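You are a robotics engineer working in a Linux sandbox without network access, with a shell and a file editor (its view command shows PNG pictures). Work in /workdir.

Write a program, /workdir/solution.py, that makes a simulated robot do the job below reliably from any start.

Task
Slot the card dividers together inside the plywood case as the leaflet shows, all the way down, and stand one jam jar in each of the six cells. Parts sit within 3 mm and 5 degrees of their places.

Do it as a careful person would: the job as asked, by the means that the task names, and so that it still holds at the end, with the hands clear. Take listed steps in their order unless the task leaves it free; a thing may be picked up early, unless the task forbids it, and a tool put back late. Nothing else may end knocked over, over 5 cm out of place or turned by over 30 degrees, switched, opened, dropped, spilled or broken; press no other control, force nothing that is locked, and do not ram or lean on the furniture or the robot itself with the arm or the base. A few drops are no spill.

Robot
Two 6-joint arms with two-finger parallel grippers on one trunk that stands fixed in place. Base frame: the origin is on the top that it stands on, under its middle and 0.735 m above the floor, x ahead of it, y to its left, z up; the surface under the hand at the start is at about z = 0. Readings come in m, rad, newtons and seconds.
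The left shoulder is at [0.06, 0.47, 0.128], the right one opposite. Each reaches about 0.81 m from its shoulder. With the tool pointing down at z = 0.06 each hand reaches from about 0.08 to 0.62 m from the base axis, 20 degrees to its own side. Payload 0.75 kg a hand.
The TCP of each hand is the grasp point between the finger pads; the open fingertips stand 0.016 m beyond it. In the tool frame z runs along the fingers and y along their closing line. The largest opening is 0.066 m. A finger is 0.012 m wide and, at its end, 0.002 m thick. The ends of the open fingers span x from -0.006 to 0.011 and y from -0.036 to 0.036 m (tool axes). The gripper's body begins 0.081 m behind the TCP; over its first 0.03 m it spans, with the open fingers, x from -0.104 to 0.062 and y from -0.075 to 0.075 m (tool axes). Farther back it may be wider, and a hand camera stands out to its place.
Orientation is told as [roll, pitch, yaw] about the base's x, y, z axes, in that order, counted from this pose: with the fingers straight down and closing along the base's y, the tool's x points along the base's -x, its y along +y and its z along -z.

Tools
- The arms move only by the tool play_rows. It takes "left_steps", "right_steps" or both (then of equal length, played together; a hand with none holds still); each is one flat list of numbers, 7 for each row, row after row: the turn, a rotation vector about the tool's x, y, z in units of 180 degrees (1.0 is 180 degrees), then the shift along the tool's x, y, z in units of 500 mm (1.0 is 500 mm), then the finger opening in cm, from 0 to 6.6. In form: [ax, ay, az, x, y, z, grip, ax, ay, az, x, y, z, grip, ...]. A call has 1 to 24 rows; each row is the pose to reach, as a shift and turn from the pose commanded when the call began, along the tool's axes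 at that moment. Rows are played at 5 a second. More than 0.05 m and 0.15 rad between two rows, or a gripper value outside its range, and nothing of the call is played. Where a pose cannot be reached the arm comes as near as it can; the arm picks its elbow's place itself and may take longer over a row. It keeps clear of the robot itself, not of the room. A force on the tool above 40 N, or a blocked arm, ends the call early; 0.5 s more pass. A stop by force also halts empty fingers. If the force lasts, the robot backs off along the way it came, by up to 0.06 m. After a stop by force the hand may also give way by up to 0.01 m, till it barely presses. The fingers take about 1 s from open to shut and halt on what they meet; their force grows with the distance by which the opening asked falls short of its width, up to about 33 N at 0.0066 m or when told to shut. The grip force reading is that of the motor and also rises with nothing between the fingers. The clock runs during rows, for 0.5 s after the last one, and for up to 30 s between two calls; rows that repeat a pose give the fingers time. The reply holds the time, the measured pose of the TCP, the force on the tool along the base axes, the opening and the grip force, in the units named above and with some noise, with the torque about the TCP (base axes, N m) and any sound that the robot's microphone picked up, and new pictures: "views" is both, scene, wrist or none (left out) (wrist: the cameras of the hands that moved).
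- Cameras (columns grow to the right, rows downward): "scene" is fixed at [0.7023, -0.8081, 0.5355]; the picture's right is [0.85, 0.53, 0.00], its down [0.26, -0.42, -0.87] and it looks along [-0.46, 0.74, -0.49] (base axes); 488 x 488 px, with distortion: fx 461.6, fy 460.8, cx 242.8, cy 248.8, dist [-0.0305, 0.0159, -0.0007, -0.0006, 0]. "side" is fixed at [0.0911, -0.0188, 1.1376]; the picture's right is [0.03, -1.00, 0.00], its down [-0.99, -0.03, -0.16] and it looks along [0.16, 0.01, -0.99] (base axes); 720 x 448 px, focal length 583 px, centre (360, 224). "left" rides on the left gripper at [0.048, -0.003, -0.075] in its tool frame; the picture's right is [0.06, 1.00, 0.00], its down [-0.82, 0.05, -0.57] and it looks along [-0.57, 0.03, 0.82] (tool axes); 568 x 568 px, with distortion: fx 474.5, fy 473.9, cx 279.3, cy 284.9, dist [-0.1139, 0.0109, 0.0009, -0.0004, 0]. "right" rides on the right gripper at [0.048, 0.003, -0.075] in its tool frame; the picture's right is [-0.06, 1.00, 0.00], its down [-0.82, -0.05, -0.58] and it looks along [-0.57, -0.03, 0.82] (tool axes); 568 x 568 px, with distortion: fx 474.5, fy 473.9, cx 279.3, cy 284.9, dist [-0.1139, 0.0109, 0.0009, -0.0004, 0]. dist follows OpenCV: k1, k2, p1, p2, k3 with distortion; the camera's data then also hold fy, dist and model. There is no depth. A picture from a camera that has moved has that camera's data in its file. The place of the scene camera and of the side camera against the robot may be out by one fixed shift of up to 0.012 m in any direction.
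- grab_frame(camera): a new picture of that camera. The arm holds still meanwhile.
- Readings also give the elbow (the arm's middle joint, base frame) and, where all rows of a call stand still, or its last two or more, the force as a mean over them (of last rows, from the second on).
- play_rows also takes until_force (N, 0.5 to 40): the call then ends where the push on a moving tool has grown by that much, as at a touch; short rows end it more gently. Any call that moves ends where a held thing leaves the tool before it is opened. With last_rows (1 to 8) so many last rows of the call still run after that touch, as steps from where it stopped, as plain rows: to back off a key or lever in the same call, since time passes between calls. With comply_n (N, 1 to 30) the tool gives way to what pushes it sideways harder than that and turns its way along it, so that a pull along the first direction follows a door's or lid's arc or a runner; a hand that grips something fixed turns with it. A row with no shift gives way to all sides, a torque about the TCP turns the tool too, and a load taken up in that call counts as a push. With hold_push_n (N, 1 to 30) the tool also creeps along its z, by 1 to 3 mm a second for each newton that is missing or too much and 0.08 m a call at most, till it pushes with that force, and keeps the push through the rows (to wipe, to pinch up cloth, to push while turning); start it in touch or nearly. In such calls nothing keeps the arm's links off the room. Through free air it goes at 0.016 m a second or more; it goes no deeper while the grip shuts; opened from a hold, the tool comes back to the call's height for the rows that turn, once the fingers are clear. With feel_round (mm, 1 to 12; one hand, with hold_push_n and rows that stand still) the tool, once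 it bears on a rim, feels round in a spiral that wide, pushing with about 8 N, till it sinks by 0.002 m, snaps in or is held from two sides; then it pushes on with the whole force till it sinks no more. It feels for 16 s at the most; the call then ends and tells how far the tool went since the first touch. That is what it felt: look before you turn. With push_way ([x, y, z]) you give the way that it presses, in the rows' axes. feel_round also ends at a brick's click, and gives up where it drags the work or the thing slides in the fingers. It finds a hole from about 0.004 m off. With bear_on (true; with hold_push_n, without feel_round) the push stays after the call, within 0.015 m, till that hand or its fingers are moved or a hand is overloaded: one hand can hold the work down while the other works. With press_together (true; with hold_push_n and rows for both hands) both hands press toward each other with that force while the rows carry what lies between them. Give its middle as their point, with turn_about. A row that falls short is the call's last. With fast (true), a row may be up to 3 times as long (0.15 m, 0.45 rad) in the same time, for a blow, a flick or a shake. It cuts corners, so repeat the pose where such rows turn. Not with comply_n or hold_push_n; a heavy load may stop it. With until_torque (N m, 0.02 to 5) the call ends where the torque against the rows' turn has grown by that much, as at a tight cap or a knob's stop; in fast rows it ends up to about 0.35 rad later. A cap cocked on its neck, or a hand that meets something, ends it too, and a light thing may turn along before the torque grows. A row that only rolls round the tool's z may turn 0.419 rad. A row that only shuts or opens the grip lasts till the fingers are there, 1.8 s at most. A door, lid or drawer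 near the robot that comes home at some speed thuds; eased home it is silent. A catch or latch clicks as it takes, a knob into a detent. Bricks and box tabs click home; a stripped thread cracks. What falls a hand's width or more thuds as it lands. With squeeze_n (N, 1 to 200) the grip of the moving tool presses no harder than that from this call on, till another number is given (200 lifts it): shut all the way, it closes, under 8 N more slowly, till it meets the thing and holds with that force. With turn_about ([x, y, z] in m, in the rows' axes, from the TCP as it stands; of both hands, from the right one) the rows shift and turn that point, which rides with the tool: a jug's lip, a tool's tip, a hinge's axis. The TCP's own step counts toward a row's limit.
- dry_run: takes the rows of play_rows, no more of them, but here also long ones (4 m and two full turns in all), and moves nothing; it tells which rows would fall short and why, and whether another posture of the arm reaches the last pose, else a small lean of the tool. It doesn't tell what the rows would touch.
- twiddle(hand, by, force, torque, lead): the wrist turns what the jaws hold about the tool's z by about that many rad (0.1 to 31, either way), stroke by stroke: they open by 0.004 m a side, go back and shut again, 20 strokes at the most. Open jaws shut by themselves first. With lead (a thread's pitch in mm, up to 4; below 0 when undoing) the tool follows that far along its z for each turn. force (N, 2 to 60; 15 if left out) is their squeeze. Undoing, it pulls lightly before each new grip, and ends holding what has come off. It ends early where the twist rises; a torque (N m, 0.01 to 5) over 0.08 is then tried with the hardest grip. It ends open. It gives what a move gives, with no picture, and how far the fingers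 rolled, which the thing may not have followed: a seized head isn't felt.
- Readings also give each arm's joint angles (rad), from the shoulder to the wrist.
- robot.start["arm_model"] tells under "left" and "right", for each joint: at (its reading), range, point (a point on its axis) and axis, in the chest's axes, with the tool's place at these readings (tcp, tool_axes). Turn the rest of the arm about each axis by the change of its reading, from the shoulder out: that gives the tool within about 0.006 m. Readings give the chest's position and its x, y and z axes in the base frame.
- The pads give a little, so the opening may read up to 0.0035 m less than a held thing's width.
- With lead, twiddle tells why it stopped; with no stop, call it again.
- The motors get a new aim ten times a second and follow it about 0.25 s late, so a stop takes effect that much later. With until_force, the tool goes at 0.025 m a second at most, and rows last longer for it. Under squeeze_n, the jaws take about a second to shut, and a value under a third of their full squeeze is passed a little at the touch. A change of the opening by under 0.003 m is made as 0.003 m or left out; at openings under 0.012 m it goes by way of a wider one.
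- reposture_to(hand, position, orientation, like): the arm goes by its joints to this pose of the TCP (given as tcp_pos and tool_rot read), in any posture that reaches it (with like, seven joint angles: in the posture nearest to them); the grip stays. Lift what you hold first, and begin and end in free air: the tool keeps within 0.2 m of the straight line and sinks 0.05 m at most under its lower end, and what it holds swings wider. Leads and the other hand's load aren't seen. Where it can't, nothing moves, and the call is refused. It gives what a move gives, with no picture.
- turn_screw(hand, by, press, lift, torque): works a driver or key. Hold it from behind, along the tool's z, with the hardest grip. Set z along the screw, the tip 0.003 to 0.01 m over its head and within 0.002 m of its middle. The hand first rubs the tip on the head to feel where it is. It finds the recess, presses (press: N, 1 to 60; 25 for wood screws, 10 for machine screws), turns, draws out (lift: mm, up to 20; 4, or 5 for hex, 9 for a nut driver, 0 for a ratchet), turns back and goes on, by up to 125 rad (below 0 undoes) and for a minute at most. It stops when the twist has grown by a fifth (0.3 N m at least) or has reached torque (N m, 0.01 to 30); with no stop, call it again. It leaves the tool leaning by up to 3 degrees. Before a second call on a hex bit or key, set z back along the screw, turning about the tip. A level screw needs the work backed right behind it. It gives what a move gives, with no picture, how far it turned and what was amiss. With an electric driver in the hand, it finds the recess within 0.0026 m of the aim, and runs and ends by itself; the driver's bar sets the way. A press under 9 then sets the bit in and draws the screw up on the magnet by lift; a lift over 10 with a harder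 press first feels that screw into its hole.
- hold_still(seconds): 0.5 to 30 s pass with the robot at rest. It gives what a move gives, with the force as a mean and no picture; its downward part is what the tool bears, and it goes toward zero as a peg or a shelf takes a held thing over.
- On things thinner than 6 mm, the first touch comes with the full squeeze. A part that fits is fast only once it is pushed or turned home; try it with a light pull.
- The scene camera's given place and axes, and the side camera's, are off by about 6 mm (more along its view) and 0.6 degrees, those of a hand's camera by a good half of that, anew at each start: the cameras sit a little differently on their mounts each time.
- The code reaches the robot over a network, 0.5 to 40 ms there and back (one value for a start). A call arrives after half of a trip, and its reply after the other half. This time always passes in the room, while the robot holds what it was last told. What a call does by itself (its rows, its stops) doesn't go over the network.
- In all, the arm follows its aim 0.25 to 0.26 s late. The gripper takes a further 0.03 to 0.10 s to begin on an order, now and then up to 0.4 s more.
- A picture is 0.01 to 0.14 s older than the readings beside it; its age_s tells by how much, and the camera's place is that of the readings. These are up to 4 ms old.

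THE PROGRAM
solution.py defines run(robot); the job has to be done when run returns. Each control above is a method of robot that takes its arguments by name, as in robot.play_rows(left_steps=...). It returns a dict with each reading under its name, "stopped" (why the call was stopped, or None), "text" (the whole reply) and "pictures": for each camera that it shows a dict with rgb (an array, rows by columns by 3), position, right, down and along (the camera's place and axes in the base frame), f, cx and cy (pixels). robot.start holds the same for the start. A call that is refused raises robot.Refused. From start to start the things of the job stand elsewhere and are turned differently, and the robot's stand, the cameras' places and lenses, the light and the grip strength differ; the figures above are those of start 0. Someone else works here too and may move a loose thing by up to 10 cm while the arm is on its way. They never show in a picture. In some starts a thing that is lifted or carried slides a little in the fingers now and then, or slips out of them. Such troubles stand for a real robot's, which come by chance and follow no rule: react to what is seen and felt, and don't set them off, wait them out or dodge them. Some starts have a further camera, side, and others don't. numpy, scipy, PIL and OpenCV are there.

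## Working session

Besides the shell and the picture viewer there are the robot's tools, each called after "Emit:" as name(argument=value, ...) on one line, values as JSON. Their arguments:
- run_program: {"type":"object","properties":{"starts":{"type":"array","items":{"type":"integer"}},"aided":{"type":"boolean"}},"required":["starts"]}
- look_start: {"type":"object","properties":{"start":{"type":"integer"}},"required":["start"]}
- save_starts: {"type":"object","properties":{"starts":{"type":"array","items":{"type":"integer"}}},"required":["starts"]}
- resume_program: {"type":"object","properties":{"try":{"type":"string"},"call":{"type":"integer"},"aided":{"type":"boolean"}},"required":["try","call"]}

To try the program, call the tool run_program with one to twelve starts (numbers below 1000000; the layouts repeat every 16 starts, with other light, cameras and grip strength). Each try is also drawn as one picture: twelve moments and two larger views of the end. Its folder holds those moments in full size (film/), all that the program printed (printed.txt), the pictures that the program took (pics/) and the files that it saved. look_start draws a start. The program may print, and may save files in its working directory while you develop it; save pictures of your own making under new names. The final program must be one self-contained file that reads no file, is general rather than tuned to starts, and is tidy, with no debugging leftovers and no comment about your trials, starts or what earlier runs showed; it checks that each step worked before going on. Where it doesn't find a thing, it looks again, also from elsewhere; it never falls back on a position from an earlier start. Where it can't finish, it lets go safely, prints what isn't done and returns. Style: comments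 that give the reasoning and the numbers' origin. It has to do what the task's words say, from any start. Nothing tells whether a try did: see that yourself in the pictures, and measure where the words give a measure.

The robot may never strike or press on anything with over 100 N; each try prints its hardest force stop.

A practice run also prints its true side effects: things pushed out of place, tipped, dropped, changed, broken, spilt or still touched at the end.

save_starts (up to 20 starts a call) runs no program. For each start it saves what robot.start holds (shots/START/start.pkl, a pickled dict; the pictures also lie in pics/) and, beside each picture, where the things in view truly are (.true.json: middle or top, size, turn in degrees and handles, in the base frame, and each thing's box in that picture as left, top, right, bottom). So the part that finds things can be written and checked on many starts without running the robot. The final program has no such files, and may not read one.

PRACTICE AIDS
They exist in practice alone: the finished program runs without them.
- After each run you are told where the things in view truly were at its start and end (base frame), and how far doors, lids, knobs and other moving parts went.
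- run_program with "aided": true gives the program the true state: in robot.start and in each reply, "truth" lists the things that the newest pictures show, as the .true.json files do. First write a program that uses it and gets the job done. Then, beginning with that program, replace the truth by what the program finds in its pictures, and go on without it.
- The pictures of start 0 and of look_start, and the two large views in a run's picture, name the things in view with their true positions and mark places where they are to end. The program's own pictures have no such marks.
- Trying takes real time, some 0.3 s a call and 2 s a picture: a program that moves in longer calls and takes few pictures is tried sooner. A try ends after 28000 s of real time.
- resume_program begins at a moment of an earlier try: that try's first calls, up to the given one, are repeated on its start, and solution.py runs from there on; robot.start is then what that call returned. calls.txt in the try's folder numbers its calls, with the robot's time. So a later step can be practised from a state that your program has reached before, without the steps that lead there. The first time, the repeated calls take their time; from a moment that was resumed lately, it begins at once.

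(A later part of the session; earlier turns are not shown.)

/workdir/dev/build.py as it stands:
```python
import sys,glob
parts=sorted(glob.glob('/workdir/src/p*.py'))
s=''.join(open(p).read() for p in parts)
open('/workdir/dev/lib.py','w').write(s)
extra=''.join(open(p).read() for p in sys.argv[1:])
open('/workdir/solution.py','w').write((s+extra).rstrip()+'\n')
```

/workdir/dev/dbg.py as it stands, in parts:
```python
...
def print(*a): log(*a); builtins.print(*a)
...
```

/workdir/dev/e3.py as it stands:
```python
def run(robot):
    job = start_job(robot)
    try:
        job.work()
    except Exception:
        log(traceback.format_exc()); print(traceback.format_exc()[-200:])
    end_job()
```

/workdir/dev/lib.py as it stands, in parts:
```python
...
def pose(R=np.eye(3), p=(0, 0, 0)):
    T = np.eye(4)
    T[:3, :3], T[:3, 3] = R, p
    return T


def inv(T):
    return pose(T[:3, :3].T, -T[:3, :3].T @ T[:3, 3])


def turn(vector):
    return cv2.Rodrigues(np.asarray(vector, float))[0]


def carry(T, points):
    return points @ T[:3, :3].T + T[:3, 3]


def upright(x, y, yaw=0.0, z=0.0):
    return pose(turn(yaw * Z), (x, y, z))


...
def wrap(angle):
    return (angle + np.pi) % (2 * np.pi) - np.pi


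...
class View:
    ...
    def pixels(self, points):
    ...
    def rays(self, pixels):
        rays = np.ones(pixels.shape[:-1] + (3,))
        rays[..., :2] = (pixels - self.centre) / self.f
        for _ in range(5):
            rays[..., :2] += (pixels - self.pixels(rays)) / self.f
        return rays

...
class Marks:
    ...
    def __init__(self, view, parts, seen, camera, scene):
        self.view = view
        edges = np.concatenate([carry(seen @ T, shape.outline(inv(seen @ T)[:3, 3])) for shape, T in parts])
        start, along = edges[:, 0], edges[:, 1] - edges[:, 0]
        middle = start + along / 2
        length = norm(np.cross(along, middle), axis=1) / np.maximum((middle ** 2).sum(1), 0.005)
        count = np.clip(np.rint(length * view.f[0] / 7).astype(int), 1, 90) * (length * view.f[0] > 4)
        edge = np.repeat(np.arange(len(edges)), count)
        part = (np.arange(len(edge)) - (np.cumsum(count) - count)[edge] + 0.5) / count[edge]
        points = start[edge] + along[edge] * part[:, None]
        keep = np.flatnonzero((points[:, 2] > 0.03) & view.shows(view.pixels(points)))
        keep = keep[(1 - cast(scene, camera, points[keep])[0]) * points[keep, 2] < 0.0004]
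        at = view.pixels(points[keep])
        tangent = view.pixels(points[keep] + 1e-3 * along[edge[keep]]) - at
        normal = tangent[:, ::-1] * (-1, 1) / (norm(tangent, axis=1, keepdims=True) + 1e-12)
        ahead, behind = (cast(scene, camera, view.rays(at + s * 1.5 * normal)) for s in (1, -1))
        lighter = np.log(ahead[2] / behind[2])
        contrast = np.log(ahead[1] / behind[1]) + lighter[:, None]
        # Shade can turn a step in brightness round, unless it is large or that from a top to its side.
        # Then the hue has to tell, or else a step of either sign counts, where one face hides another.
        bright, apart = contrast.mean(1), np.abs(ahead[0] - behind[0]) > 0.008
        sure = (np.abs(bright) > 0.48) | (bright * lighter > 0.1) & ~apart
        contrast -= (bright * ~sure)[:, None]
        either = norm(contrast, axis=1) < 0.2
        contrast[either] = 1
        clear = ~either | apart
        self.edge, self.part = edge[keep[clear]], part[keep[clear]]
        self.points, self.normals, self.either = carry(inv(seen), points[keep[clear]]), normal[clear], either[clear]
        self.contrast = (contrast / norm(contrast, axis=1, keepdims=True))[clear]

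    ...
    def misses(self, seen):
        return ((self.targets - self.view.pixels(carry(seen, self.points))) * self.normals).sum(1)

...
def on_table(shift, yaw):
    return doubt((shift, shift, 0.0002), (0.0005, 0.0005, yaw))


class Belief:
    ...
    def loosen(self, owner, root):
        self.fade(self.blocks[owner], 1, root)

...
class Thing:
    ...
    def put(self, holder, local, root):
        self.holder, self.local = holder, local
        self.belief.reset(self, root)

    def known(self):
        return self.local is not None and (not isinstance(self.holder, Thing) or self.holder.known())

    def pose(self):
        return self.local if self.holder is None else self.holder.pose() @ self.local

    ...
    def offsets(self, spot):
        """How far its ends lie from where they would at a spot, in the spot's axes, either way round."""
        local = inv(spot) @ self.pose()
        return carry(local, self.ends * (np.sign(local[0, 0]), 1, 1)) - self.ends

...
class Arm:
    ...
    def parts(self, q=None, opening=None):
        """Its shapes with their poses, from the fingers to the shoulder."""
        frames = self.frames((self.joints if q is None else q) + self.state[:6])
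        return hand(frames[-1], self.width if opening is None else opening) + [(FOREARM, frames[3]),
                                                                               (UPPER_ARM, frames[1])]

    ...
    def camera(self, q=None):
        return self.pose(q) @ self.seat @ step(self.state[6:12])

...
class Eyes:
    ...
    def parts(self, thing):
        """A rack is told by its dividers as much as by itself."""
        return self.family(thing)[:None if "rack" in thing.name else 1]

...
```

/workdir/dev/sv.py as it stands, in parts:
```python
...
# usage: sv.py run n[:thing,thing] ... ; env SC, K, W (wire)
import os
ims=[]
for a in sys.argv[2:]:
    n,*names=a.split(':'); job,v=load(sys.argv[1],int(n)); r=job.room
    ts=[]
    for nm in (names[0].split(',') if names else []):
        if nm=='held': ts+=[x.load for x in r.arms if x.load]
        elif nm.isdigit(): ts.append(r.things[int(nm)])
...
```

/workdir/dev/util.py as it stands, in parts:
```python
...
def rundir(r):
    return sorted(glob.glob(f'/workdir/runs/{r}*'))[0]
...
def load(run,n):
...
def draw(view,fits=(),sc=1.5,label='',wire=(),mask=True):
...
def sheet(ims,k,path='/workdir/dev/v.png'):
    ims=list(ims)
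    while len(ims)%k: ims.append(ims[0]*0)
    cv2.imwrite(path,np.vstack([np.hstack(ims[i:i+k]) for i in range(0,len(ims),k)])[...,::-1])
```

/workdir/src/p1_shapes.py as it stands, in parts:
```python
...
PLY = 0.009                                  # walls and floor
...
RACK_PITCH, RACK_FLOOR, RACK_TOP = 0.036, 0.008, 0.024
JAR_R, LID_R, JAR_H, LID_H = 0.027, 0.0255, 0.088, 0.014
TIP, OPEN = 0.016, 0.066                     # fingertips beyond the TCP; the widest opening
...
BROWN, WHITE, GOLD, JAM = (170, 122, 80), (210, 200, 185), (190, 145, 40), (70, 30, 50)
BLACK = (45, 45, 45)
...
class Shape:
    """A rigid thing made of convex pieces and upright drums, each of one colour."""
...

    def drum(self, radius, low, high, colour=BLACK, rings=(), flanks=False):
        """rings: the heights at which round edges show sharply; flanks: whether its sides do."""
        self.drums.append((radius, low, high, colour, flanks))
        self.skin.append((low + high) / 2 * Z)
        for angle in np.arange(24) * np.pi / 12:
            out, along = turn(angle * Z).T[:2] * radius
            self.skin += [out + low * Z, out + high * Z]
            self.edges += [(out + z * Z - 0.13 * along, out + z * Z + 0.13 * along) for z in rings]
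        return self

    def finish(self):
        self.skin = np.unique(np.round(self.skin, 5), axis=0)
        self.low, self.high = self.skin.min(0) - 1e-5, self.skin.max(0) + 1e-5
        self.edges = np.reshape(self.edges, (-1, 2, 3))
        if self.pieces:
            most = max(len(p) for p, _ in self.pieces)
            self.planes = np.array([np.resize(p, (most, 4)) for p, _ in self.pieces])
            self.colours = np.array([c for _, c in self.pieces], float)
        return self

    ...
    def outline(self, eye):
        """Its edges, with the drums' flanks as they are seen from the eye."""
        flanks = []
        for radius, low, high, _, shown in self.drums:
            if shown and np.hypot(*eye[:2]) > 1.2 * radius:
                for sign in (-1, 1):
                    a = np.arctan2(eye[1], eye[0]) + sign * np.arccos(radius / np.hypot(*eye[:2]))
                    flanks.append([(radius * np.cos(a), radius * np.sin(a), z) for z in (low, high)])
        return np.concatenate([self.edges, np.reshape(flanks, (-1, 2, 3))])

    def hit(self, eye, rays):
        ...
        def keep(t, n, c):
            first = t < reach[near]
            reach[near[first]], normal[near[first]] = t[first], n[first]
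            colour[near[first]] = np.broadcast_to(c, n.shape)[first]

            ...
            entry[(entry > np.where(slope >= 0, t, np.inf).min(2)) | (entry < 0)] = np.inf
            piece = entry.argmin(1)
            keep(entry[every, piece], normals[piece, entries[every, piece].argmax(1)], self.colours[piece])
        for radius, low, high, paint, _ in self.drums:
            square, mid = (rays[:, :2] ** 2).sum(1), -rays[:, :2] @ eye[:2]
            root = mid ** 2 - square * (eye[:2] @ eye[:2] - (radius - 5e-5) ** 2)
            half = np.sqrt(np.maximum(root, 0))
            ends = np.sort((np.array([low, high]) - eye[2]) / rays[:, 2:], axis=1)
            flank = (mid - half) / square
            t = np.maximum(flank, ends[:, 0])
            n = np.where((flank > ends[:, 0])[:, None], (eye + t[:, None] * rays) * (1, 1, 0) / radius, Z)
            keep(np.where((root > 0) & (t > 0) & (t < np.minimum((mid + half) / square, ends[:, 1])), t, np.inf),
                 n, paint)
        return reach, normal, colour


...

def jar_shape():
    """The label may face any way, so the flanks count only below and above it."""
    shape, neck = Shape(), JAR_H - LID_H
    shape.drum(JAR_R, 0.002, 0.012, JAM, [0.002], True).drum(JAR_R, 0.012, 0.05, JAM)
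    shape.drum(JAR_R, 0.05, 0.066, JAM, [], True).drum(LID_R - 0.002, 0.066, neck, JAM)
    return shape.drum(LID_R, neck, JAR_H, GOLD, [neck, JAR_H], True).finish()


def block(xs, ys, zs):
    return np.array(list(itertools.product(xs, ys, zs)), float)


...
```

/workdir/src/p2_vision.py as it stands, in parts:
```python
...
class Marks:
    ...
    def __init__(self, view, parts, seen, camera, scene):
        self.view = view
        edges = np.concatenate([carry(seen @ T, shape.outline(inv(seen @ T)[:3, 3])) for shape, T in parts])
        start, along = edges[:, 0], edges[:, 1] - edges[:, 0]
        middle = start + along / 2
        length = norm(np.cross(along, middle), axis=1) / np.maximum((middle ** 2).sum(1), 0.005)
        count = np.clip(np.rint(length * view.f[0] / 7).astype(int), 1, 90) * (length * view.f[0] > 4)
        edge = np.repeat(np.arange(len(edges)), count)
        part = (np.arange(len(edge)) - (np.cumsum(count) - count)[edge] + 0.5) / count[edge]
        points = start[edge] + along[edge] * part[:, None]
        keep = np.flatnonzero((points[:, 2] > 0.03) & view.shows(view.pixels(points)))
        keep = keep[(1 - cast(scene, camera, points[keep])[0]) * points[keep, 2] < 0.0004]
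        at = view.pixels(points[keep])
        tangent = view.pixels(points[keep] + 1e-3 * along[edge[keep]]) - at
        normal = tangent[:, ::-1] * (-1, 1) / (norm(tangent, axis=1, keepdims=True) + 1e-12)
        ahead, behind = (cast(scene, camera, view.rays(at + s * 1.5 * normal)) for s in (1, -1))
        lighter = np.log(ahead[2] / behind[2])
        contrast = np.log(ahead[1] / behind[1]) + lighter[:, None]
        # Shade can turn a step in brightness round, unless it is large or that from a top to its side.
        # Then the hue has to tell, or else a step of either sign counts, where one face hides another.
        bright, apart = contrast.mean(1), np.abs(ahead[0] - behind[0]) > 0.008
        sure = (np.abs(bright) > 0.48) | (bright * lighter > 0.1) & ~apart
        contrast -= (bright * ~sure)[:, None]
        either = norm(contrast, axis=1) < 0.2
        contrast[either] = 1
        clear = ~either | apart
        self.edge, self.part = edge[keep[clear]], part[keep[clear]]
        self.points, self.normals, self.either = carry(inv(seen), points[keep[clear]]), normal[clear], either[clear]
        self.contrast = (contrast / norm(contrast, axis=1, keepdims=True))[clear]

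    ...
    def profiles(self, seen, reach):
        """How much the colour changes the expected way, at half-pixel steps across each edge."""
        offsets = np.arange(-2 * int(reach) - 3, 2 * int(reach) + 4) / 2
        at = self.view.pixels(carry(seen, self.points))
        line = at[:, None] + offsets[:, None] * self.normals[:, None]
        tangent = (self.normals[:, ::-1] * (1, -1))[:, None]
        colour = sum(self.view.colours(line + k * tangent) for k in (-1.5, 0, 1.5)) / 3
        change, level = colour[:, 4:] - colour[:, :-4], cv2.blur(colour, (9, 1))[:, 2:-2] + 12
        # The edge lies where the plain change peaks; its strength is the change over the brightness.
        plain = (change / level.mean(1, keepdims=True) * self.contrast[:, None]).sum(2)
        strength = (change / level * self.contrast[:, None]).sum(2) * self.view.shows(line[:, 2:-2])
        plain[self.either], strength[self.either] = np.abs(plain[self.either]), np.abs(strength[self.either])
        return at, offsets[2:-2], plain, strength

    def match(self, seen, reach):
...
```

```bash
cd /workdir; cat /tmp/t15.txt | tail -4; python3 - <<'E'
p='src/p1_shapes.py'; s=open(p).read()
a=s.index('    def drum('); b=s.index('    def finish(')
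s=s[:a]+'''    def drum(self, radius, low, high, colour=BLACK, edged=False):
        self.drums.append((radius, low, high, colour, edged))
        self.skin.append((low + high) / 2 * Z)
        for angle in np.arange(32) * np.pi / 16:
            out, along = turn(angle * Z).T[:2] * radius
            for rim in (out + low * Z, out + high * Z):
                self.skin.append(rim)
                self.edges += [(rim - 0.098 * along, rim + 0.098 * along)] * edged
        return self

'''+s[b:]
s=s.replace('''        for radius, low, high, _, shown in self.drums:
            if shown and''','''        for radius, low, high, _, edged in self.drums:
            if edged and''')
s=s.replace('''            flank = (mid - half) / square
            t = np.maximum(flank, ends[:, 0])
            n = np.where((flank > ends[:, 0])[:, None], (eye + t[:, None] * rays) * (1, 1, 0) / radius, Z)
            keep(np.where((root > 0) & (t > 0) & (t < np.minimum((mid + half) / square, ends[:, 1])), t, np.inf),
                 n, paint)
''','''            t = np.maximum((mid - half) / square, ends[:, 0])
            keep(np.where((root > 0) & (t > 0) & (t < np.minimum((mid + half) / square, ends[:, 1])), t, np.inf),
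                 np.broadcast_to(Z, rays.shape), paint)    # glass and metal mirror the room: no side is in shade
''')
a=s.index('def jar_shape'); b=s.index('def block(')
s=s[:a]+'''def jar_shape():
    """The glass takes on the colours round it, so only the lid's outline is trusted."""
    shape, neck = Shape(), JAR_H - LID_H
    shape.drum(JAR_R, 0, 0.066, JAM).drum(LID_R - 0.002, 0.066, neck, JAM)
    return shape.drum(LID_R, neck, JAR_H, GOLD, True).finish()


'''+s[b:]
open(p,'w').write(s)
p='src/p2_vision.py'; s=open(p).read()
s=s.replace('''        sure = (np.abs(bright) > 0.48) | (bright * lighter > 0.1) & ~apart
''','''        sure = ((np.abs(bright) > 0.48) | (bright * lighter > 0.1) & ~apart) & (not parts[0][0].drums)
''')
open(p,'w').write(s)
E
python3 dev/build.py dev/dbg.py dev/e3.py; cd dev; cat > t22.py <<'E'
# jar fits in all stored views: quality, shift, residual by mark type
from util import *
import lib,os
for k in ('LID_R','JAR_H','LID_H'):
    if k in os.environ: setattr(lib,k,float(os.environ[k])/1000)
rows=[]
for run in sys.argv[1:]:
    for f in sorted(glob.glob(rundir(run)+'/v*.pkl')):
        n=int(f[-7:-4]); s=pickle.load(open(f,'rb'))['snap']
        if n<15 or all(l is None for h,l in s['things'][10:]): continue
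        job,v=load(run,n)
        for k,j in enumerate(job.jars):
            if not j.known(): continue
            T=inv(v.arm.camera())@j.pose(); c=carry(T,np.array([0,0,.08]))
            if c[2]<.03 or norm(c)>.45 or not ((v.pixels(c)>-30)&(v.pixels(c)<600)).all(): continue
            kind='own' if j.holder is v.arm else 'held' if isinstance(j.holder,Arm) else 'in' if j.holder is job.case else 'table'
            if kind=='table': job.belief.loosen(j,on_table(.002,.001))
            if kind=='in': j.put(job.case,job.case.pose()[:0] if 0 else upright(*j.local[:2,3],0,PLY),on_table(.002,.001))
            fit=job.eyes.fit(v,j)
            if fit is None: continue
            m=fit.marks; eye=inv(fit.seen)[:3,3]; P=m.points; az=np.abs(wrap(np.arctan2(P[:,1],P[:,0])-np.arctan2(eye[1],eye[0])))
            pc=carry(fit.seen,P); out=np.sign(((v.pixels(pc)-v.pixels(carry(fit.seen,np.array([0,0,.081]))))*m.normals).sum(1))
            res=m.misses(fit.seen)*out*pc[:,2]/v.f[0]*1000
            top=P[:,2]>lib.JAR_H-1e-4; low=P[:,2]<lib.JAR_H-lib.LID_H+1e-4
            groups=[top&(az>2.3),top&(az<=2.3),~top&~low,low&(az>.8),low&(az<=.8)]
            r=[np.median(res[g&m.found]) if (g&m.found).sum()>1 else np.nan for g in groups]
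            el=np.degrees(np.arctan2(eye[2]-.08,np.hypot(*eye[:2])))
            d=(v.arm.camera()@fit.seen-j.pose())[:3,3]*1000
            rows.append((kind,el,norm(c),fit.quality,r,len(m),run[-1],n,k+10,d))
pickle.dump(rows,open('/tmp/rows.pkl','wb'))
import warnings; warnings.simplefilter('ignore')
for kind in ('table','in','held'):
    for lo,hi in ((0,30),(30,45),(45,60),(60,90)):
      for dl,dh in ((0,.22),(.22,.45)):
        R=[r for r in rows if r[0]==kind and lo<=r[1]<hi and dl<=r[2]<dh]
        if R: print(kind,lo,hi,dl,'n',len(R),'q',np.percentile([r[3] for r in R],[0,10,50]),'res far/side/flank/lowside/near',np.nanmedian([r[4] for r in R],0))
print([(r[0],r[6],r[7],r[8],r[5],round(r[3],2)) for r in rows if r[3]<.62][:60])
E
time python3 t22.py 007_start8 007_start3
```

```text
11 14s
   L l+0/-0.00 r0 c0.1 | l+0/-0.00 r21 c0.6 | l+2/+0.14 r21 c0.9
   C l-31/-0.00 r0 c0.1 | l+31/-0.00 r0 c0.0 | l-14/+0.14 r21 c0.8 | l+0/-0.00 r21 c0.6
   J l+1/+0.42 r0 c0.3 | r+4/+0.42 r0 c0.6 | r+3/+0.42 r0 c0.4 | r+2/+0.28 r0 c0.4 | r+1/+0.14 r0 c0.5 | r+1/+0.14 r0 c0.2
table 0 30 0.22 n 24 q [0.72 0.75 0.84] res far/side/flank/lowside/near [-0.24 -0.5  -0.36 -0.18 -0.34]
table 30 45 0 n 4 q [0.84 0.84 0.87] res far/side/flank/lowside/near [-0.13 -0.52 -0.03 -0.06 -0.19]
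table 30 45 0.22 n 29 q [0.6  0.7  0.79] res far/side/flank/lowside/near [-0.3  -0.49 -0.29 -0.23 -0.44]
table 45 60 0 n 15 q [0.84 0.84 0.88] res far/side/flank/lowside/near [-0.04 -0.08 -0.03 -0.09 -0.13]
table 45 60 0.22 n 30 q [0.68 0.75 0.8 ] res far/side/flank/lowside/near [-0.42 -0.22 -0.4  -0.76 -0.23]
table 60 90 0 n 19 q [0.82 0.83 0.86] res far/side/flank/lowside/near [-0.07 -0.05 -0.1  -0.46 -0.14]
table 60 90 0.22 n 23 q [0.62 0.68 0.74] res far/side/flank/lowside/near [-0.35 -0.2  -0.29 -0.83 -0.51]
in 0 30 0.22 n 12 q [0.2  0.43 0.58] res far/side/flank/lowside/near [ 0.12 -0.33 -0.49 -0.47  0.02]
in 30 45 0 n 9 q [0.48 0.54 0.65] res far/side/flank/lowside/near [-0.29  0.05 -0.59 -0.57 -0.06]
in 30 45 0.22 n 94 q [0.29 0.49 0.6 ] res far/side/flank/lowside/near [-0.04 -0.14 -0.44 -0.4  -0.07]
in 45 60 0 n 32 q [0.52 0.66 0.74] res far/side/flank/lowside/near [-0.28 -0.12 -0.44 -0.27 -0.14]
in 45 60 0.22 n 65 q [0.35 0.47 0.62] res far/side/flank/lowside/near [-0.03  0.01 -0.36 -0.44 -0.03]
in 60 90 0 n 12 q [0.69 0.77 0.81] res far/side/flank/lowside/near [-0.12 -0.1  -0.3  -0.35 -0.15]
in 60 90 0.22 n 15 q [0.17 0.24 0.48] res far/side/flank/lowside/near [-0.05  0.45 -0.71 -0.7  -0.06]
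held 0 30 0 n 2 q [0.85 0.85 0.85] res far/side/flank/lowside/near [-0.02 -0.09  0.01 -0.02 -0.1 ]
held 0 30 0.22 n 22 q [0.47 0.62 0.79] res far/side/flank/lowside/near [-0.05 -0.25 -0.03 -0.12 -0.12]
held 30 45 0.22 n 8 q [0.65 0.66 0.76] res far/side/flank/lowside/near [-0.32 -0.19  0.03 -0.02 -0.27]
held 45 60 0.22 n 2 q [0.6  0.61 0.68] res far/side/flank/lowside/near [-0.71 -0.63   nan -0.49 -0.19]
[('in', '8', 107, 15, 38, np.float64(0.59)), ('in', '8', 110, 15, 43, np.float64(0.59)), ('in', '8', 111, 15, 26, np.float64(0.52)), ('in', '8', 116, 11, 39, np.float64(0.62)), ('in', '8', 116, 15, 27, np.float64(0.57)), ('in', '8', 121, 15, 16, np.float64(0.58)), ('held', '8', 122, 13, 16, np.float64(0.47)), ('in', '8', 123, 15, 29, np.float64(0.56)), ('in', '8', 125, 15, 22, np.float64(0.2)), ('in', '8', 126, 13, 49, np.float64(0.56)), ('in', '8', 129, 11, 22, np.float64(0.56)), ('in', '8', 129, 15, 39, np.float64(0.48)), ('in', '8', 131, 15, 40, np.float64(0.53)), ('in', '8', 132, 15, 39, np.float64(0.57)), ('in', '8', 133, 11, 32, np.float64(0.4)), ('in', '8', 134, 11, 31, np.float64(0.29)), ('in', '8', 134, 13, 20, np.float64(0.22)), ('in', '8', 134, 15, 38, np.float64(0.59)), ('in', '8', 135, 11, 31, np.float64(0.26)), ('in', '8', 135, 13, 20, np.float64(0.17)), ('in', '8', 135, 15, 38, np.float64(0.59)), ('held', '8', 136, 10, 18, np.float64(0.62)), ('in', '8', 137, 11, 27, np.float64(0.57)), ('in', '8', 137, 13, 31, np.float64(0.59)), ('in', '8', 139, 15, 37, np.float64(0.55)), ('in', '8', 140, 13, 20, np.float64(0.57)), ('in', '8', 141, 11, 18, np.float64(0.43)), ('in', '8', 141, 13, 20, np.float64(0.48)), ('in', '8', 142, 10, 35, np.float64(0.53)), ('in', '8', 142, 11, 35, np.float64(0.58)), ('in', '8', 142, 15, 21, np.float64(0.54)), ('in', '8', 143, 11, 36, np.float64(0.62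)), ('in', '8', 144, 11, 37, np.float64(0.55)), ('in', '8', 144, 15, 18, np.float64(0.48)), ('in', '8', 148, 10, 25, np.float64(0.57)), ('in', '8', 148, 11, 40, np.float64(0.51)), ('in', '8', 148, 13, 41, np.float64(0.5)), ('in', '8', 148, 15, 34, np.float64(0.46)), ('in', '8', 149, 10, 27, np.float64(0.4)), ('in', '8', 149, 11, 40, np.float64(0.49)), ('in', '8', 149, 13, 39, np.float64(0.57)), ('in', '8', 149, 15, 22, np.float64(0.56)), ('in', '8', 150, 10, 15, np.float64(0.5)), ('in', '8', 150, 11, 32, np.float64(0.54)), ('in', '8', 150, 13, 39, np.float64(0.6)), ('in', '8', 150, 15, 19, np.float64(0.59)), ('in', '8', 151, 10, 21, np.float64(0.29)), ('in', '8', 151, 11, 38, np.float64(0.51)), ('in', '8', 151, 15, 28, np.float64(0.39)), ('in', '8', 152, 10, 37, np.float64(0.38)), ('in', '8', 152, 11, 40, np.float64(0.47)), ('in', '8', 152, 13, 40, np.float64(0.56)), ('in', '8', 152, 14, 40, np.float64(0.53)), ('in', '8', 152, 15, 39, np.float64(0.57)), ('in', '8', 153, 10, 35, np.float64(0.55)), ('in', '8', 153, 13, 22, np.float64(0.44)), ('in', '8', 153, 14, 40, np.float64(0.56)), ('in', '8', 154, 10, 36, np.float64(0.59)), ('in', '8', 154, 13, 22, np.float64(0.56)), ('in', '8', 154, 14, 40, np.float64(0.53))]
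real	0m15.960s
user	0m15.901s
sys	0m0.276s
```

```bash
cd /workdir/dev; cat > t18.py <<'E'
from util import *
ims=[]
for a in sys.argv[2:]:
    n,k=a.split(':'); job,v=load(sys.argv[1],int(n)); j=job.room.things[int(k)]
    if j.holder is job.case: j.put(job.case,upright(*j.local[:2,3],0,PLY),on_table(.002,.001))
    f=job.eyes.fit(v,j)
    T=inv(v.arm.camera())@j.pose(); c=carry(T,np.array([0,0,.075])); sc=440*c[2]/v.f[0]/.085
    im=draw(v,[f],sc,mask=False); u=(v.size-1-v.pixels(c))*sc
    im=cv2.getRectSubPix(im,(440,440),tuple(map(float,u))); cv2.putText(im,'%s %s'%(n,f and '%.2f'%f.quality),(5,20),0,.6,(255,0,255),2); ims.append(im)
sheet(ims,4)
E
python3 t18.py 007_start8 107:15 126:13 134:11 134:15 148:13 152:10 152:15 153:14 142:10 145:14 122:13 80:15
```

```text
(no output)
```

View /workdir/dev/v.png

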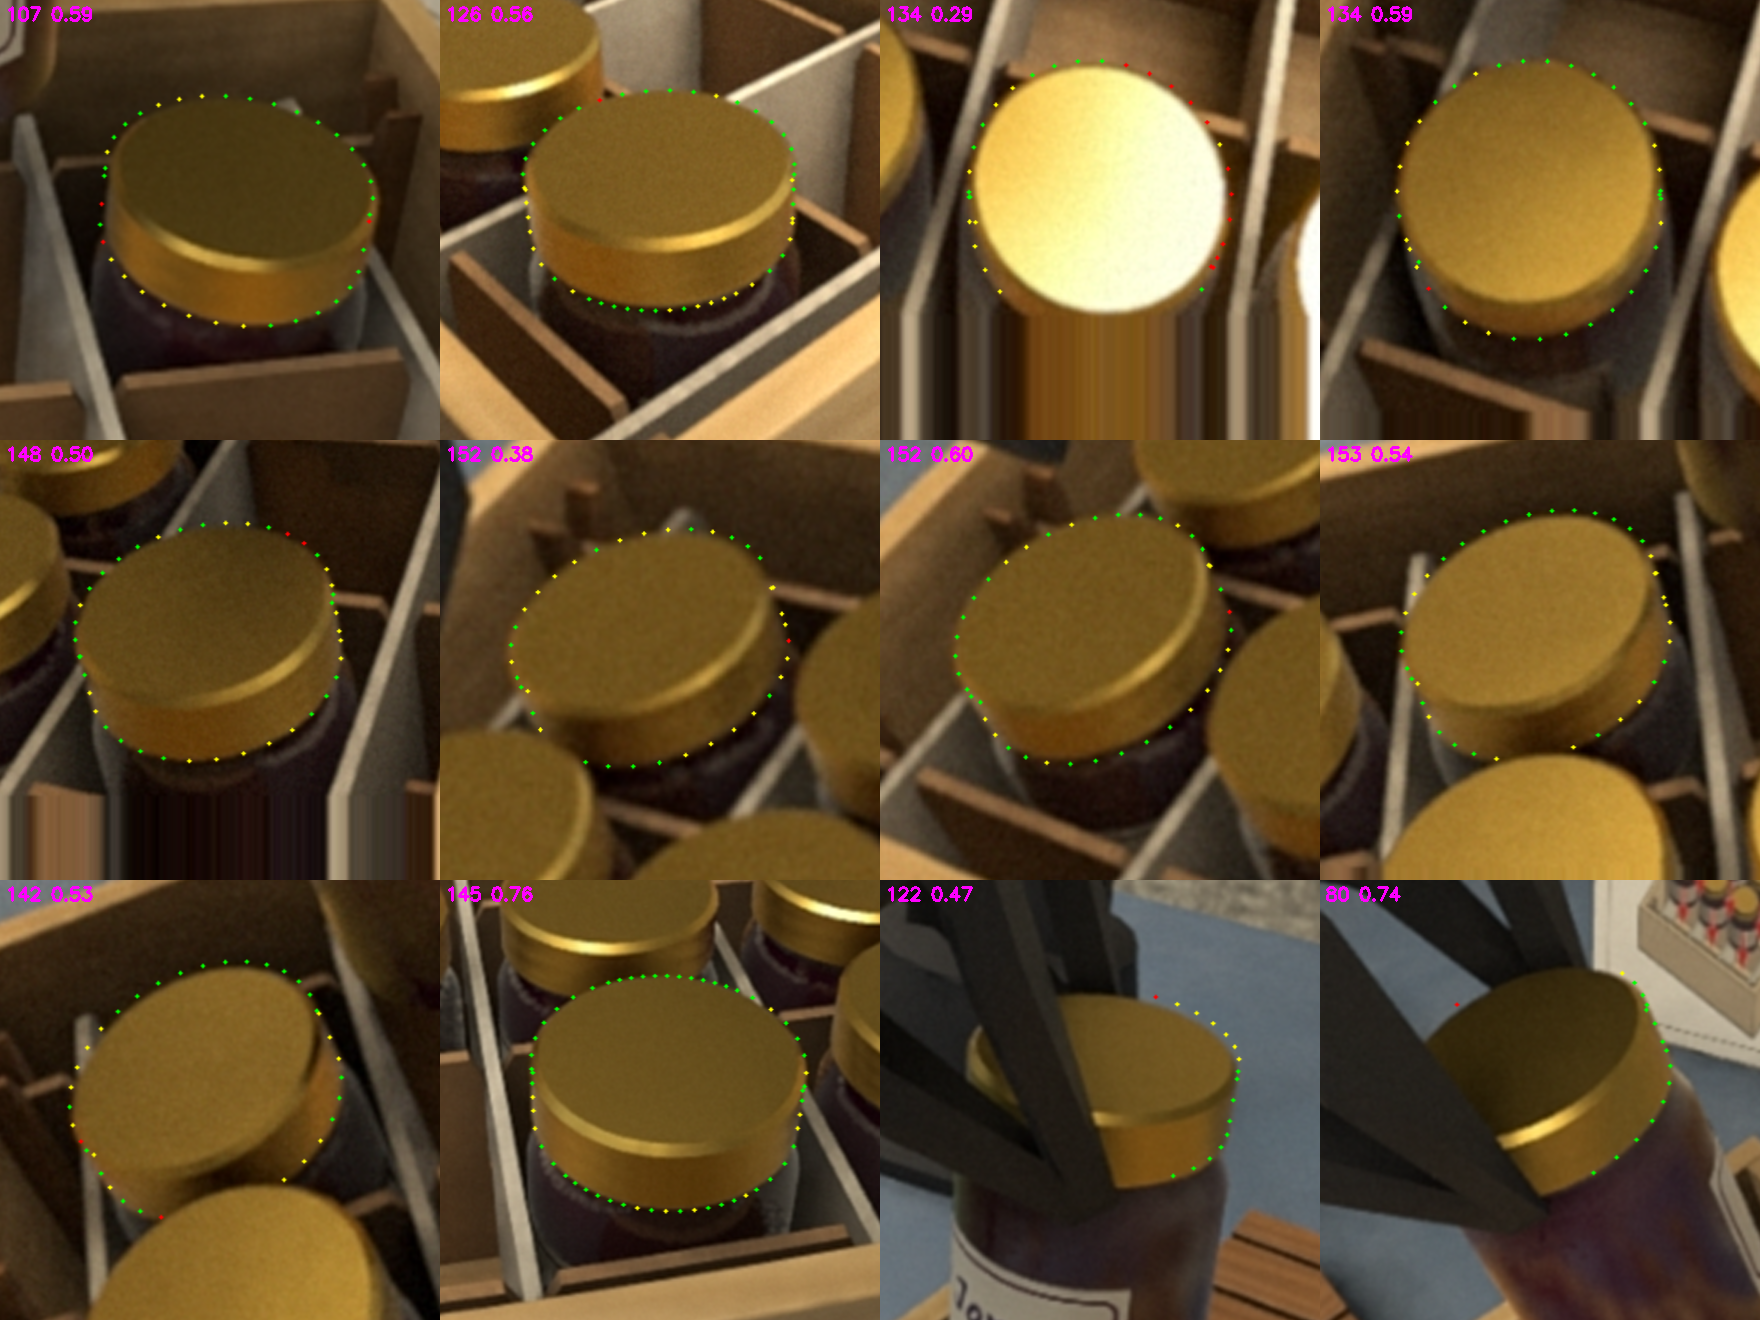

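```bash
cd /workdir/dev; sed -i 's/^print(\[(r\[0\],r\[6\].*$/print([(r[0],r[6],r[7],r[8],r[5],round(float(r[3]),2)) for r in rows if r[3]<.55][:30])/' t22.py; (LID_R=25.15 JAR_H=88 LID_H=14 python3 t22.py 007_start8 007_start3 > /tmp/a.txt &  LID_R=25.0 JAR_H=88 LID_H=14.3 python3 t22.py 007_start8 007_start3 > /tmp/b.txt; wait); cat /tmp/a.txt /tmp/b.txt
```

```text
table 0 30 0.22 n 24 q [0.72 0.79 0.86] res far/side/flank/lowside/near [-0.14 -0.32 -0.07 -0.09 -0.23]
table 30 45 0 n 5 q [0.72 0.78 0.87] res far/side/flank/lowside/near [-0.03 -0.33 -0.01  0.03 -0.09]
table 30 45 0.22 n 29 q [0.68 0.83 0.89] res far/side/flank/lowside/near [-0.12 -0.29 -0.08 -0.09 -0.34]
table 45 60 0 n 15 q [0.83 0.84 0.89] res far/side/flank/lowside/near [ 0.02  0.04  0.06 -0.01 -0.07]
table 45 60 0.22 n 30 q [0.71 0.79 0.83] res far/side/flank/lowside/near [-0.15  0.08 -0.12 -0.42 -0.09]
table 60 90 0 n 19 q [0.81 0.83 0.86] res far/side/flank/lowside/near [-0.01  0.05  0.02 -0.36 -0.04]
table 60 90 0.22 n 23 q [0.65 0.69 0.76] res far/side/flank/lowside/near [-0.17  0.08  0.09 -0.8  -0.17]
in 0 30 0.22 n 11 q [0.22 0.48 0.68] res far/side/flank/lowside/near [ 0.28 -0.09 -0.15 -0.01 -0.01]
in 30 45 0 n 9 q [0.6  0.66 0.74] res far/side/flank/lowside/near [-0.03 -0.01 -0.37 -0.28  0.02]
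in 30 45 0.22 n 94 q [0.28 0.47 0.65] res far/side/flank/lowside/near [ 0.11 -0.03 -0.27 -0.22  0.04]
in 45 60 0 n 32 q [0.55 0.66 0.79] res far/side/flank/lowside/near [-0.06  0.04 -0.34 -0.1   0.01]
in 45 60 0.22 n 66 q [0.32 0.48 0.64] res far/side/flank/lowside/near [ 0.07  0.17 -0.36 -0.31  0.1 ]
in 60 90 0 n 12 q [0.6  0.73 0.82] res far/side/flank/lowside/near [ 0.05  0.05 -0.19 -0.32  0.12]
in 60 90 0.22 n 15 q [0.13 0.22 0.5 ] res far/side/flank/lowside/near [-0.06  0.71 -0.44 -0.44  0.  ]
held 0 30 0 n 2 q [0.83 0.84 0.84] res far/side/flank/lowside/near [ 0.02  0.15  0.01 -0.17  0.02]
held 0 30 0.22 n 23 q [0.47 0.58 0.79] res far/side/flank/lowside/near [ 0.03 -0.18  0.01 -0.04 -0.11]
held 30 45 0.22 n 7 q [0.74 0.76 0.79] res far/side/flank/lowside/near [-0.23 -0.13  0.    0.04 -0.22]
held 45 60 0.22 n 3 q [0.8 0.8 0.8] res far/side/flank/lowside/near [-0.16 -0.17  0.04 -0.03 -0.09]
[('in', '8', 116, 15, 28, 0.48), ('held', '8', 122, 13, 16, 0.47), ('in', '8', 125, 15, 20, 0.22), ('in', '8', 129, 11, 22, 0.48), ('in', '8', 132, 15, 39, 0.52), ('in', '8', 133, 11, 32, 0.51), ('in', '8', 134, 11, 33, 0.36), ('in', '8', 134, 13, 20, 0.13), ('in', '8', 135, 11, 32, 0.34), ('in', '8', 135, 13, 20, 0.17), ('in', '8', 135, 15, 38, 0.54), ('in', '8', 137, 11, 28, 0.52), ('in', '8', 140, 13, 20, 0.52), ('in', '8', 141, 11, 18, 0.52), ('in', '8', 141, 13, 20, 0.48), ('in', '8', 142, 15, 21, 0.54), ('in', '8', 144, 11, 37, 0.4), ('in', '8', 148, 15, 34, 0.43), ('in', '8', 149, 10, 27, 0.43), ('in', '8', 150, 11, 30, 0.52), ('in', '8', 151, 10, 22, 0.28), ('in', '8', 151, 15, 27, 0.47), ('in', '8', 152, 10, 36, 0.46), ('in', '8', 152, 11, 40, 0.49), ('in', '8', 152, 14, 40, 0.51), ('in', '8', 153, 10, 35, 0.45), ('in', '8', 153, 13, 23, 0.42), ('in', '8', 154, 13, 22, 0.48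), ('in', '8', 154, 14, 40, 0.47), ('in', '8', 155, 10, 31, 0.32)]
table 0 30 0.22 n 24 q [0.72 0.76 0.85] res far/side/flank/lowside/near [-0.16 -0.31  0.02 -0.14 -0.29]
table 30 45 0 n 5 q [0.72 0.78 0.86] res far/side/flank/lowside/near [-0.04 -0.23  0.06  0.06 -0.14]
table 30 45 0.22 n 29 q [0.58 0.83 0.88] res far/side/flank/lowside/near [-0.12 -0.27  0.02 -0.03 -0.39]
table 45 60 0 n 15 q [0.84 0.85 0.89] res far/side/flank/lowside/near [ 0.02  0.1   0.14  0.02 -0.08]
table 45 60 0.22 n 30 q [0.74 0.79 0.84] res far/side/flank/lowside/near [-0.13  0.2   0.04 -0.33 -0.05]
table 60 90 0 n 19 q [0.81 0.84 0.86] res far/side/flank/lowside/near [ 0.    0.11  0.09 -0.32 -0.01]
table 60 90 0.22 n 23 q [0.67 0.7  0.74] res far/side/flank/lowside/near [-0.09  0.22  0.24 -0.76 -0.1 ]
in 0 30 0.22 n 11 q [0.23 0.48 0.67] res far/side/flank/lowside/near [ 0.38 -0.15 -0.05 -0.01 -0.  ]
in 30 45 0 n 9 q [0.68 0.68 0.77] res far/side/flank/lowside/near [ 0.01  0.01 -0.24 -0.19 -0.01]
in 30 45 0.22 n 94 q [0.36 0.49 0.66] res far/side/flank/lowside/near [ 0.1   0.02 -0.24 -0.19  0.04]
in 45 60 0 n 32 q [0.58 0.65 0.78] res far/side/flank/lowside/near [-0.03  0.08 -0.25 -0.07  0.01]
in 45 60 0.22 n 65 q [0.29 0.5  0.64] res far/side/flank/lowside/near [ 0.09  0.2  -0.36 -0.24  0.13]
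in 60 90 0 n 12 q [0.65 0.73 0.81] res far/side/flank/lowside/near [ 0.09  0.13 -0.08 -0.28  0.16]
in 60 90 0.22 n 15 q [0.13 0.26 0.48] res far/side/flank/lowside/near [ 0.03  0.74 -0.3  -0.24 -0.08]
held 0 30 0 n 2 q [0.83 0.84 0.84] res far/side/flank/lowside/near [-0.01  0.21  0.01 -0.14  0.01]
held 0 30 0.22 n 24 q [0.47 0.59 0.78] res far/side/flank/lowside/near [-0.   -0.26  0.09 -0.07 -0.11]
held 30 45 0.22 n 8 q [0.74 0.77 0.82] res far/side/flank/lowside/near [-0.24 -0.1   0.08  0.02 -0.23]
held 45 60 0.22 n 3 q [0.75 0.76 0.81] res far/side/flank/lowside/near [-0.18 -0.08  0.11 -0.04 -0.16]
[('held', '8', 122, 13, 16, 0.47), ('in', '8', 125, 15, 19, 0.23), ('in', '8', 129, 11, 22, 0.48), ('in', '8', 133, 11, 32, 0.46), ('in', '8', 134, 11, 33, 0.39), ('in', '8', 134, 13, 20, 0.13), ('in', '8', 135, 11, 32, 0.34), ('in', '8', 135, 13, 20, 0.22), ('in', '8', 135, 15, 38, 0.54), ('in', '8', 137, 11, 28, 0.55), ('in', '8', 140, 13, 20, 0.52), ('in', '8', 141, 11, 18, 0.48), ('in', '8', 141, 13, 20, 0.48), ('in', '8', 142, 15, 21, 0.5), ('in', '8', 144, 11, 37, 0.47), ('in', '8', 144, 15, 17, 0.45), ('in', '8', 148, 15, 34, 0.43), ('in', '8', 149, 10, 28, 0.42), ('in', '8', 149, 14, 29, 0.53), ('in', '8', 151, 10, 22, 0.36), ('in', '8', 151, 15, 27, 0.43), ('in', '8', 152, 10, 35, 0.42), ('in', '8', 152, 14, 40, 0.49), ('in', '8', 152, 15, 40, 0.51), ('in', '8', 153, 10, 36, 0.54), ('in', '8', 153, 13, 24, 0.52), ('in', '8', 153, 14, 40, 0.4), ('in', '8', 154, 13, 22, 0.52), ('in', '8', 154, 14, 40, 0.49), ('in', '8', 155, 10, 31, 0.29)]
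```

```bash
cd /workdir; python3 - <<'E'
p='src/p2_vision.py'; s=open(p).read()
s=s.replace('''        return at, offsets[2:-2], plain, strength
''','''        import os
        if self.round and os.environ.get('M')=='1': plain = norm(change / np.sqrt(level.mean(1, keepdims=True)), axis=2)
        if self.round and os.environ.get('M')=='2': plain = change @ (0.2, 0.8, -1.5)
        if self.round and os.environ.get('M')=='3': plain = change @ (0.5, 0.5, -1.2)
        if self.round and os.environ.get('M')=='4': plain = norm(change / level.mean(1, keepdims=True), axis=2)
        return at, offsets[2:-2], plain, strength
''').replace('''        self.view = view
''','''        self.view, self.round = view, bool(parts[0][0].drums)
''').replace("& (not parts[0][0].drums)","& (not self.round)")
open(p,'w').write(s)
p='src/p1_shapes.py'; s=open(p).read()
s=s.replace("0.027, 0.0255, 0.088, 0.014","0.027, 0.0251, 0.088, 0.014")
open(p,'w').write(s)
E
python3 dev/build.py dev/dbg.py dev/e3.py; cd dev; (M=1 python3 t22.py 007_start8 007_start3 > /tmp/a.txt &  M=2 python3 t22.py 007_start8 007_start3 > /tmp/b.txt; wait; M=3 python3 t22.py 007_start8 007_start3 > /tmp/c.txt &  M=4 python3 t22.py 007_start8 007_start3 > /tmp/d.txt; wait); for f in a b c d; do echo $f; head -18 /tmp/$f.txt | sed 's/res far.side.flank.lowside.near//'; done
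```

```text
a
table 0 30 0.22 n 24 q [0.5  0.78 0.87]  [-0.03 -0.27  0.11  0.07 -0.12]
table 30 45 0 n 5 q [0.72 0.78 0.86]  [-0.   -0.08  0.14  0.02 -0.06]
table 30 45 0.22 n 29 q [0.7  0.83 0.88]  [-0.06 -0.25  0.15 -0.04 -0.16]
table 45 60 0 n 15 q [0.79 0.82 0.88]  [-0.01  0.1   0.13  0.02 -0.11]
table 45 60 0.22 n 30 q [0.58 0.71 0.85]  [-0.18  0.05  0.11 -0.12 -0.16]
table 60 90 0 n 19 q [0.78 0.81 0.87]  [-0.02  0.13  0.05 -0.26 -0.03]
table 60 90 0.22 n 23 q [0.5  0.56 0.75]  [-0.05  0.15  0.24 -0.2  -0.01]
in 0 30 0.22 n 12 q [0.17 0.39 0.46]  [ 0.15 -0.21 -0.08 -0.23  0.02]
in 30 45 0 n 8 q [0.49 0.52 0.63]  [-0.06  0.09 -0.54 -0.07 -0.03]
in 30 45 0.22 n 94 q [0.24 0.38 0.57]  [-0.09 -0.    0.03 -0.08 -0.04]
in 45 60 0 n 33 q [0.05 0.52 0.68]  [-0.12  0.1   0.05 -0.01 -0.09]
in 45 60 0.22 n 64 q [0.09 0.2  0.46]  [-0.11  0.13  0.13 -0.09 -0.08]
in 60 90 0 n 12 q [0.22 0.53 0.69]  [ 0.01  0.17  0.32  0.04 -0.07]
in 60 90 0.22 n 15 q [0.04 0.1  0.29]  [ 0.17  0.53  0.94  0.01 -0.07]
held 0 30 0 n 2 q [0.67 0.68 0.76]  [-0.01 -0.09 -0.73  0.03 -0.04]
held 0 30 0.22 n 24 q [0.43 0.54 0.78]  [-0.01 -0.13  0.03 -0.01 -0.06]
held 30 45 0.22 n 8 q [0.68 0.68 0.78]  [-0.06 -0.22  0.11  0.06 -0.09]
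held 45 60 0.22 n 3 q [0.8  0.81 0.86]  [-0.13 -0.7   0.09 -0.01 -0.09]
b
table 0 30 0.22 n 24 q [0.   0.   0.09]  [0.07  nan 0.11  nan  nan]
table 30 45 0 n 5 q [0.05 0.07 0.11]  [ nan  nan 0.03  nan 0.15]
table 30 45 0.22 n 31 q [0.   0.05 0.07]  [  nan   nan -0.01   nan  0.76]
table 45 60 0 n 16 q [0.   0.03 0.06]  [  nan -0.02 -0.01 -0.12 -0.01]
table 45 60 0.22 n 30 q [0.   0.   0.11]  [  nan   nan  0.07 -0.56 -0.43]
table 60 90 0 n 18 q [0.   0.01 0.06]  [  nan  0.06  0.    0.04 -0.01]
table 60 90 0.22 n 23 q [0.   0.02 0.1 ]  [  nan -0.32   nan -0.18 -0.16]
in 0 30 0.22 n 12 q [0.   0.   0.09]  [ 0.27  0.23 -0.41   nan  0.37]
in 30 45 0 n 9 q [0.04 0.05 0.09]  [ 0.12  0.08 -0.06   nan -0.83]
in 30 45 0.22 n 95 q [0.   0.03 0.07]  [ 0.1   0.22 -0.24 -0.42  0.37]
in 45 60 0 n 32 q [0.   0.03 0.08]  [ 0.14 -0.11 -0.03  0.02 -0.16]
in 45 60 0.22 n 64 q [0.   0.02 0.06]  [ 0.13  0.17 -0.1  -0.43 -0.04]
in 60 90 0 n 12 q [0.   0.03 0.1 ]  [ 0.26  0.15 -0.07  0.06 -0.03]
in 60 90 0.22 n 15 q [0.   0.01 0.05]  [  nan  1.34  0.16 -0.83 -0.14]
held 0 30 0 n 2 q [0.   0.02 0.11]  [ nan 0.05  nan  nan  nan]
held 0 30 0.22 n 23 q [0. 0. 0.]  [ 0.35 -0.07 -0.01   nan   nan]
held 30 45 0.22 n 7 q [0. 0. 0.]  [ nan  nan 0.05  nan  nan]
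held 45 60 0.22 n 4 q [0.   0.   0.05]  [  nan   nan -0.05   nan   nan]
c
table 0 30 0.22 n 25 q [0.   0.   0.09]  [ nan  nan 0.07  nan  nan]
table 30 45 0 n 5 q [0.05 0.05 0.09]  [ nan  nan 0.03  nan  nan]
table 30 45 0.22 n 30 q [0.   0.03 0.07]  [  nan   nan -0.02 -2.18   nan]
table 45 60 0 n 15 q [0.   0.04 0.06]  [  nan -0.05  0.03 -0.03   nan]
table 45 60 0.22 n 30 q [0.   0.   0.12]  [  nan   nan  0.08 -0.19 -0.52]
table 60 90 0 n 19 q [0.   0.02 0.04]  [  nan -0.01 -0.04 -0.26  0.24]
table 60 90 0.22 n 23 q [0.   0.02 0.08]  [  nan   nan   nan   nan -0.18]
in 0 30 0.22 n 11 q [0.   0.03 0.09]  [ 0.45   nan -0.21   nan   nan]
in 30 45 0 n 9 q [0.02 0.03 0.09]  [  nan  0.29 -0.06 -0.37 -0.14]
in 30 45 0.22 n 97 q [0.   0.01 0.07]  [ 0.9   0.78 -0.13 -0.07 -0.33]
in 45 60 0 n 32 q [0.   0.   0.06]  [ 0.27  0.27 -0.07 -0.36  0.01]
in 45 60 0.22 n 63 q [0.   0.   0.05]  [ 1.5   0.75  0.   -0.57  0.13]
in 60 90 0 n 12 q [0.03 0.03 0.08]  [ 0.51  0.36 -0.   -0.15 -0.25]
in 60 90 0.22 n 15 q [0.   0.01 0.04]  [  nan  0.54 -0.37 -1.21 -0.48]
held 0 30 0 n 2 q [0. 0. 0.]  [nan nan nan nan nan]
held 0 30 0.22 n 21 q [0. 0. 0.]  [ 0.58   nan -0.04   nan   nan]
held 30 45 0.22 n 7 q [0. 0. 0.]  [ nan  nan 0.01  nan  nan]
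held 45 60 0.22 n 4 q [0.   0.   0.05]  [  nan   nan -0.09 -1.82   nan]
d
table 0 30 0.22 n 24 q [0.5  0.78 0.87]  [-0.04 -0.27  0.1   0.07 -0.12]
table 30 45 0 n 5 q [0.72 0.78 0.86]  [-0.01 -0.08  0.14  0.02 -0.06]
table 30 45 0.22 n 29 q [0.74 0.84 0.87]  [-0.06 -0.25  0.13 -0.05 -0.16]
table 45 60 0 n 15 q [0.8  0.82 0.88]  [-0.01  0.09  0.12  0.02 -0.12]
table 45 60 0.22 n 30 q [0.58 0.71 0.86]  [-0.17  0.15  0.15 -0.11 -0.15]
table 60 90 0 n 19 q [0.77 0.79 0.87]  [ 0.02  0.11  0.04 -0.34 -0.01]
table 60 90 0.22 n 23 q [0.53 0.56 0.75]  [-0.01  0.19  0.28 -0.21  0.05]
in 0 30 0.22 n 12 q [0.13 0.38 0.48]  [ 0.12 -0.16 -0.1  -0.45 -0.  ]
in 30 45 0 n 8 q [0.49 0.52 0.64]  [-0.04  0.07 -0.59 -0.14 -0.02]
in 30 45 0.22 n 93 q [0.22 0.36 0.56]  [-0.06 -0.02 -0.07 -0.11 -0.02]
in 45 60 0 n 33 q [0.1  0.52 0.69]  [-0.1   0.1  -0.13 -0.01 -0.08]
in 45 60 0.22 n 65 q [0.09 0.22 0.47]  [-0.08  0.16 -0.13 -0.11 -0.06]
in 60 90 0 n 12 q [0.23 0.6  0.69]  [ 0.02  0.16  0.03  0.02 -0.05]
in 60 90 0.22 n 15 q [0.04 0.12 0.29]  [ 0.15  0.45  0.69 -0.07 -0.05]
held 0 30 0 n 2 q [0.72 0.73 0.79]  [-0.   -0.16 -0.24 -0.02 -0.04]
held 0 30 0.22 n 24 q [0.43 0.54 0.78]  [-0.01 -0.12  0.02 -0.   -0.06]
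held 30 45 0.22 n 8 q [0.68 0.71 0.78]  [-0.06 -0.18  0.12  0.   -0.09]
held 45 60 0.22 n 3 q [0.75 0.77 0.86]  [-0.14 -0.67  0.06  0.05 -0.12]
```

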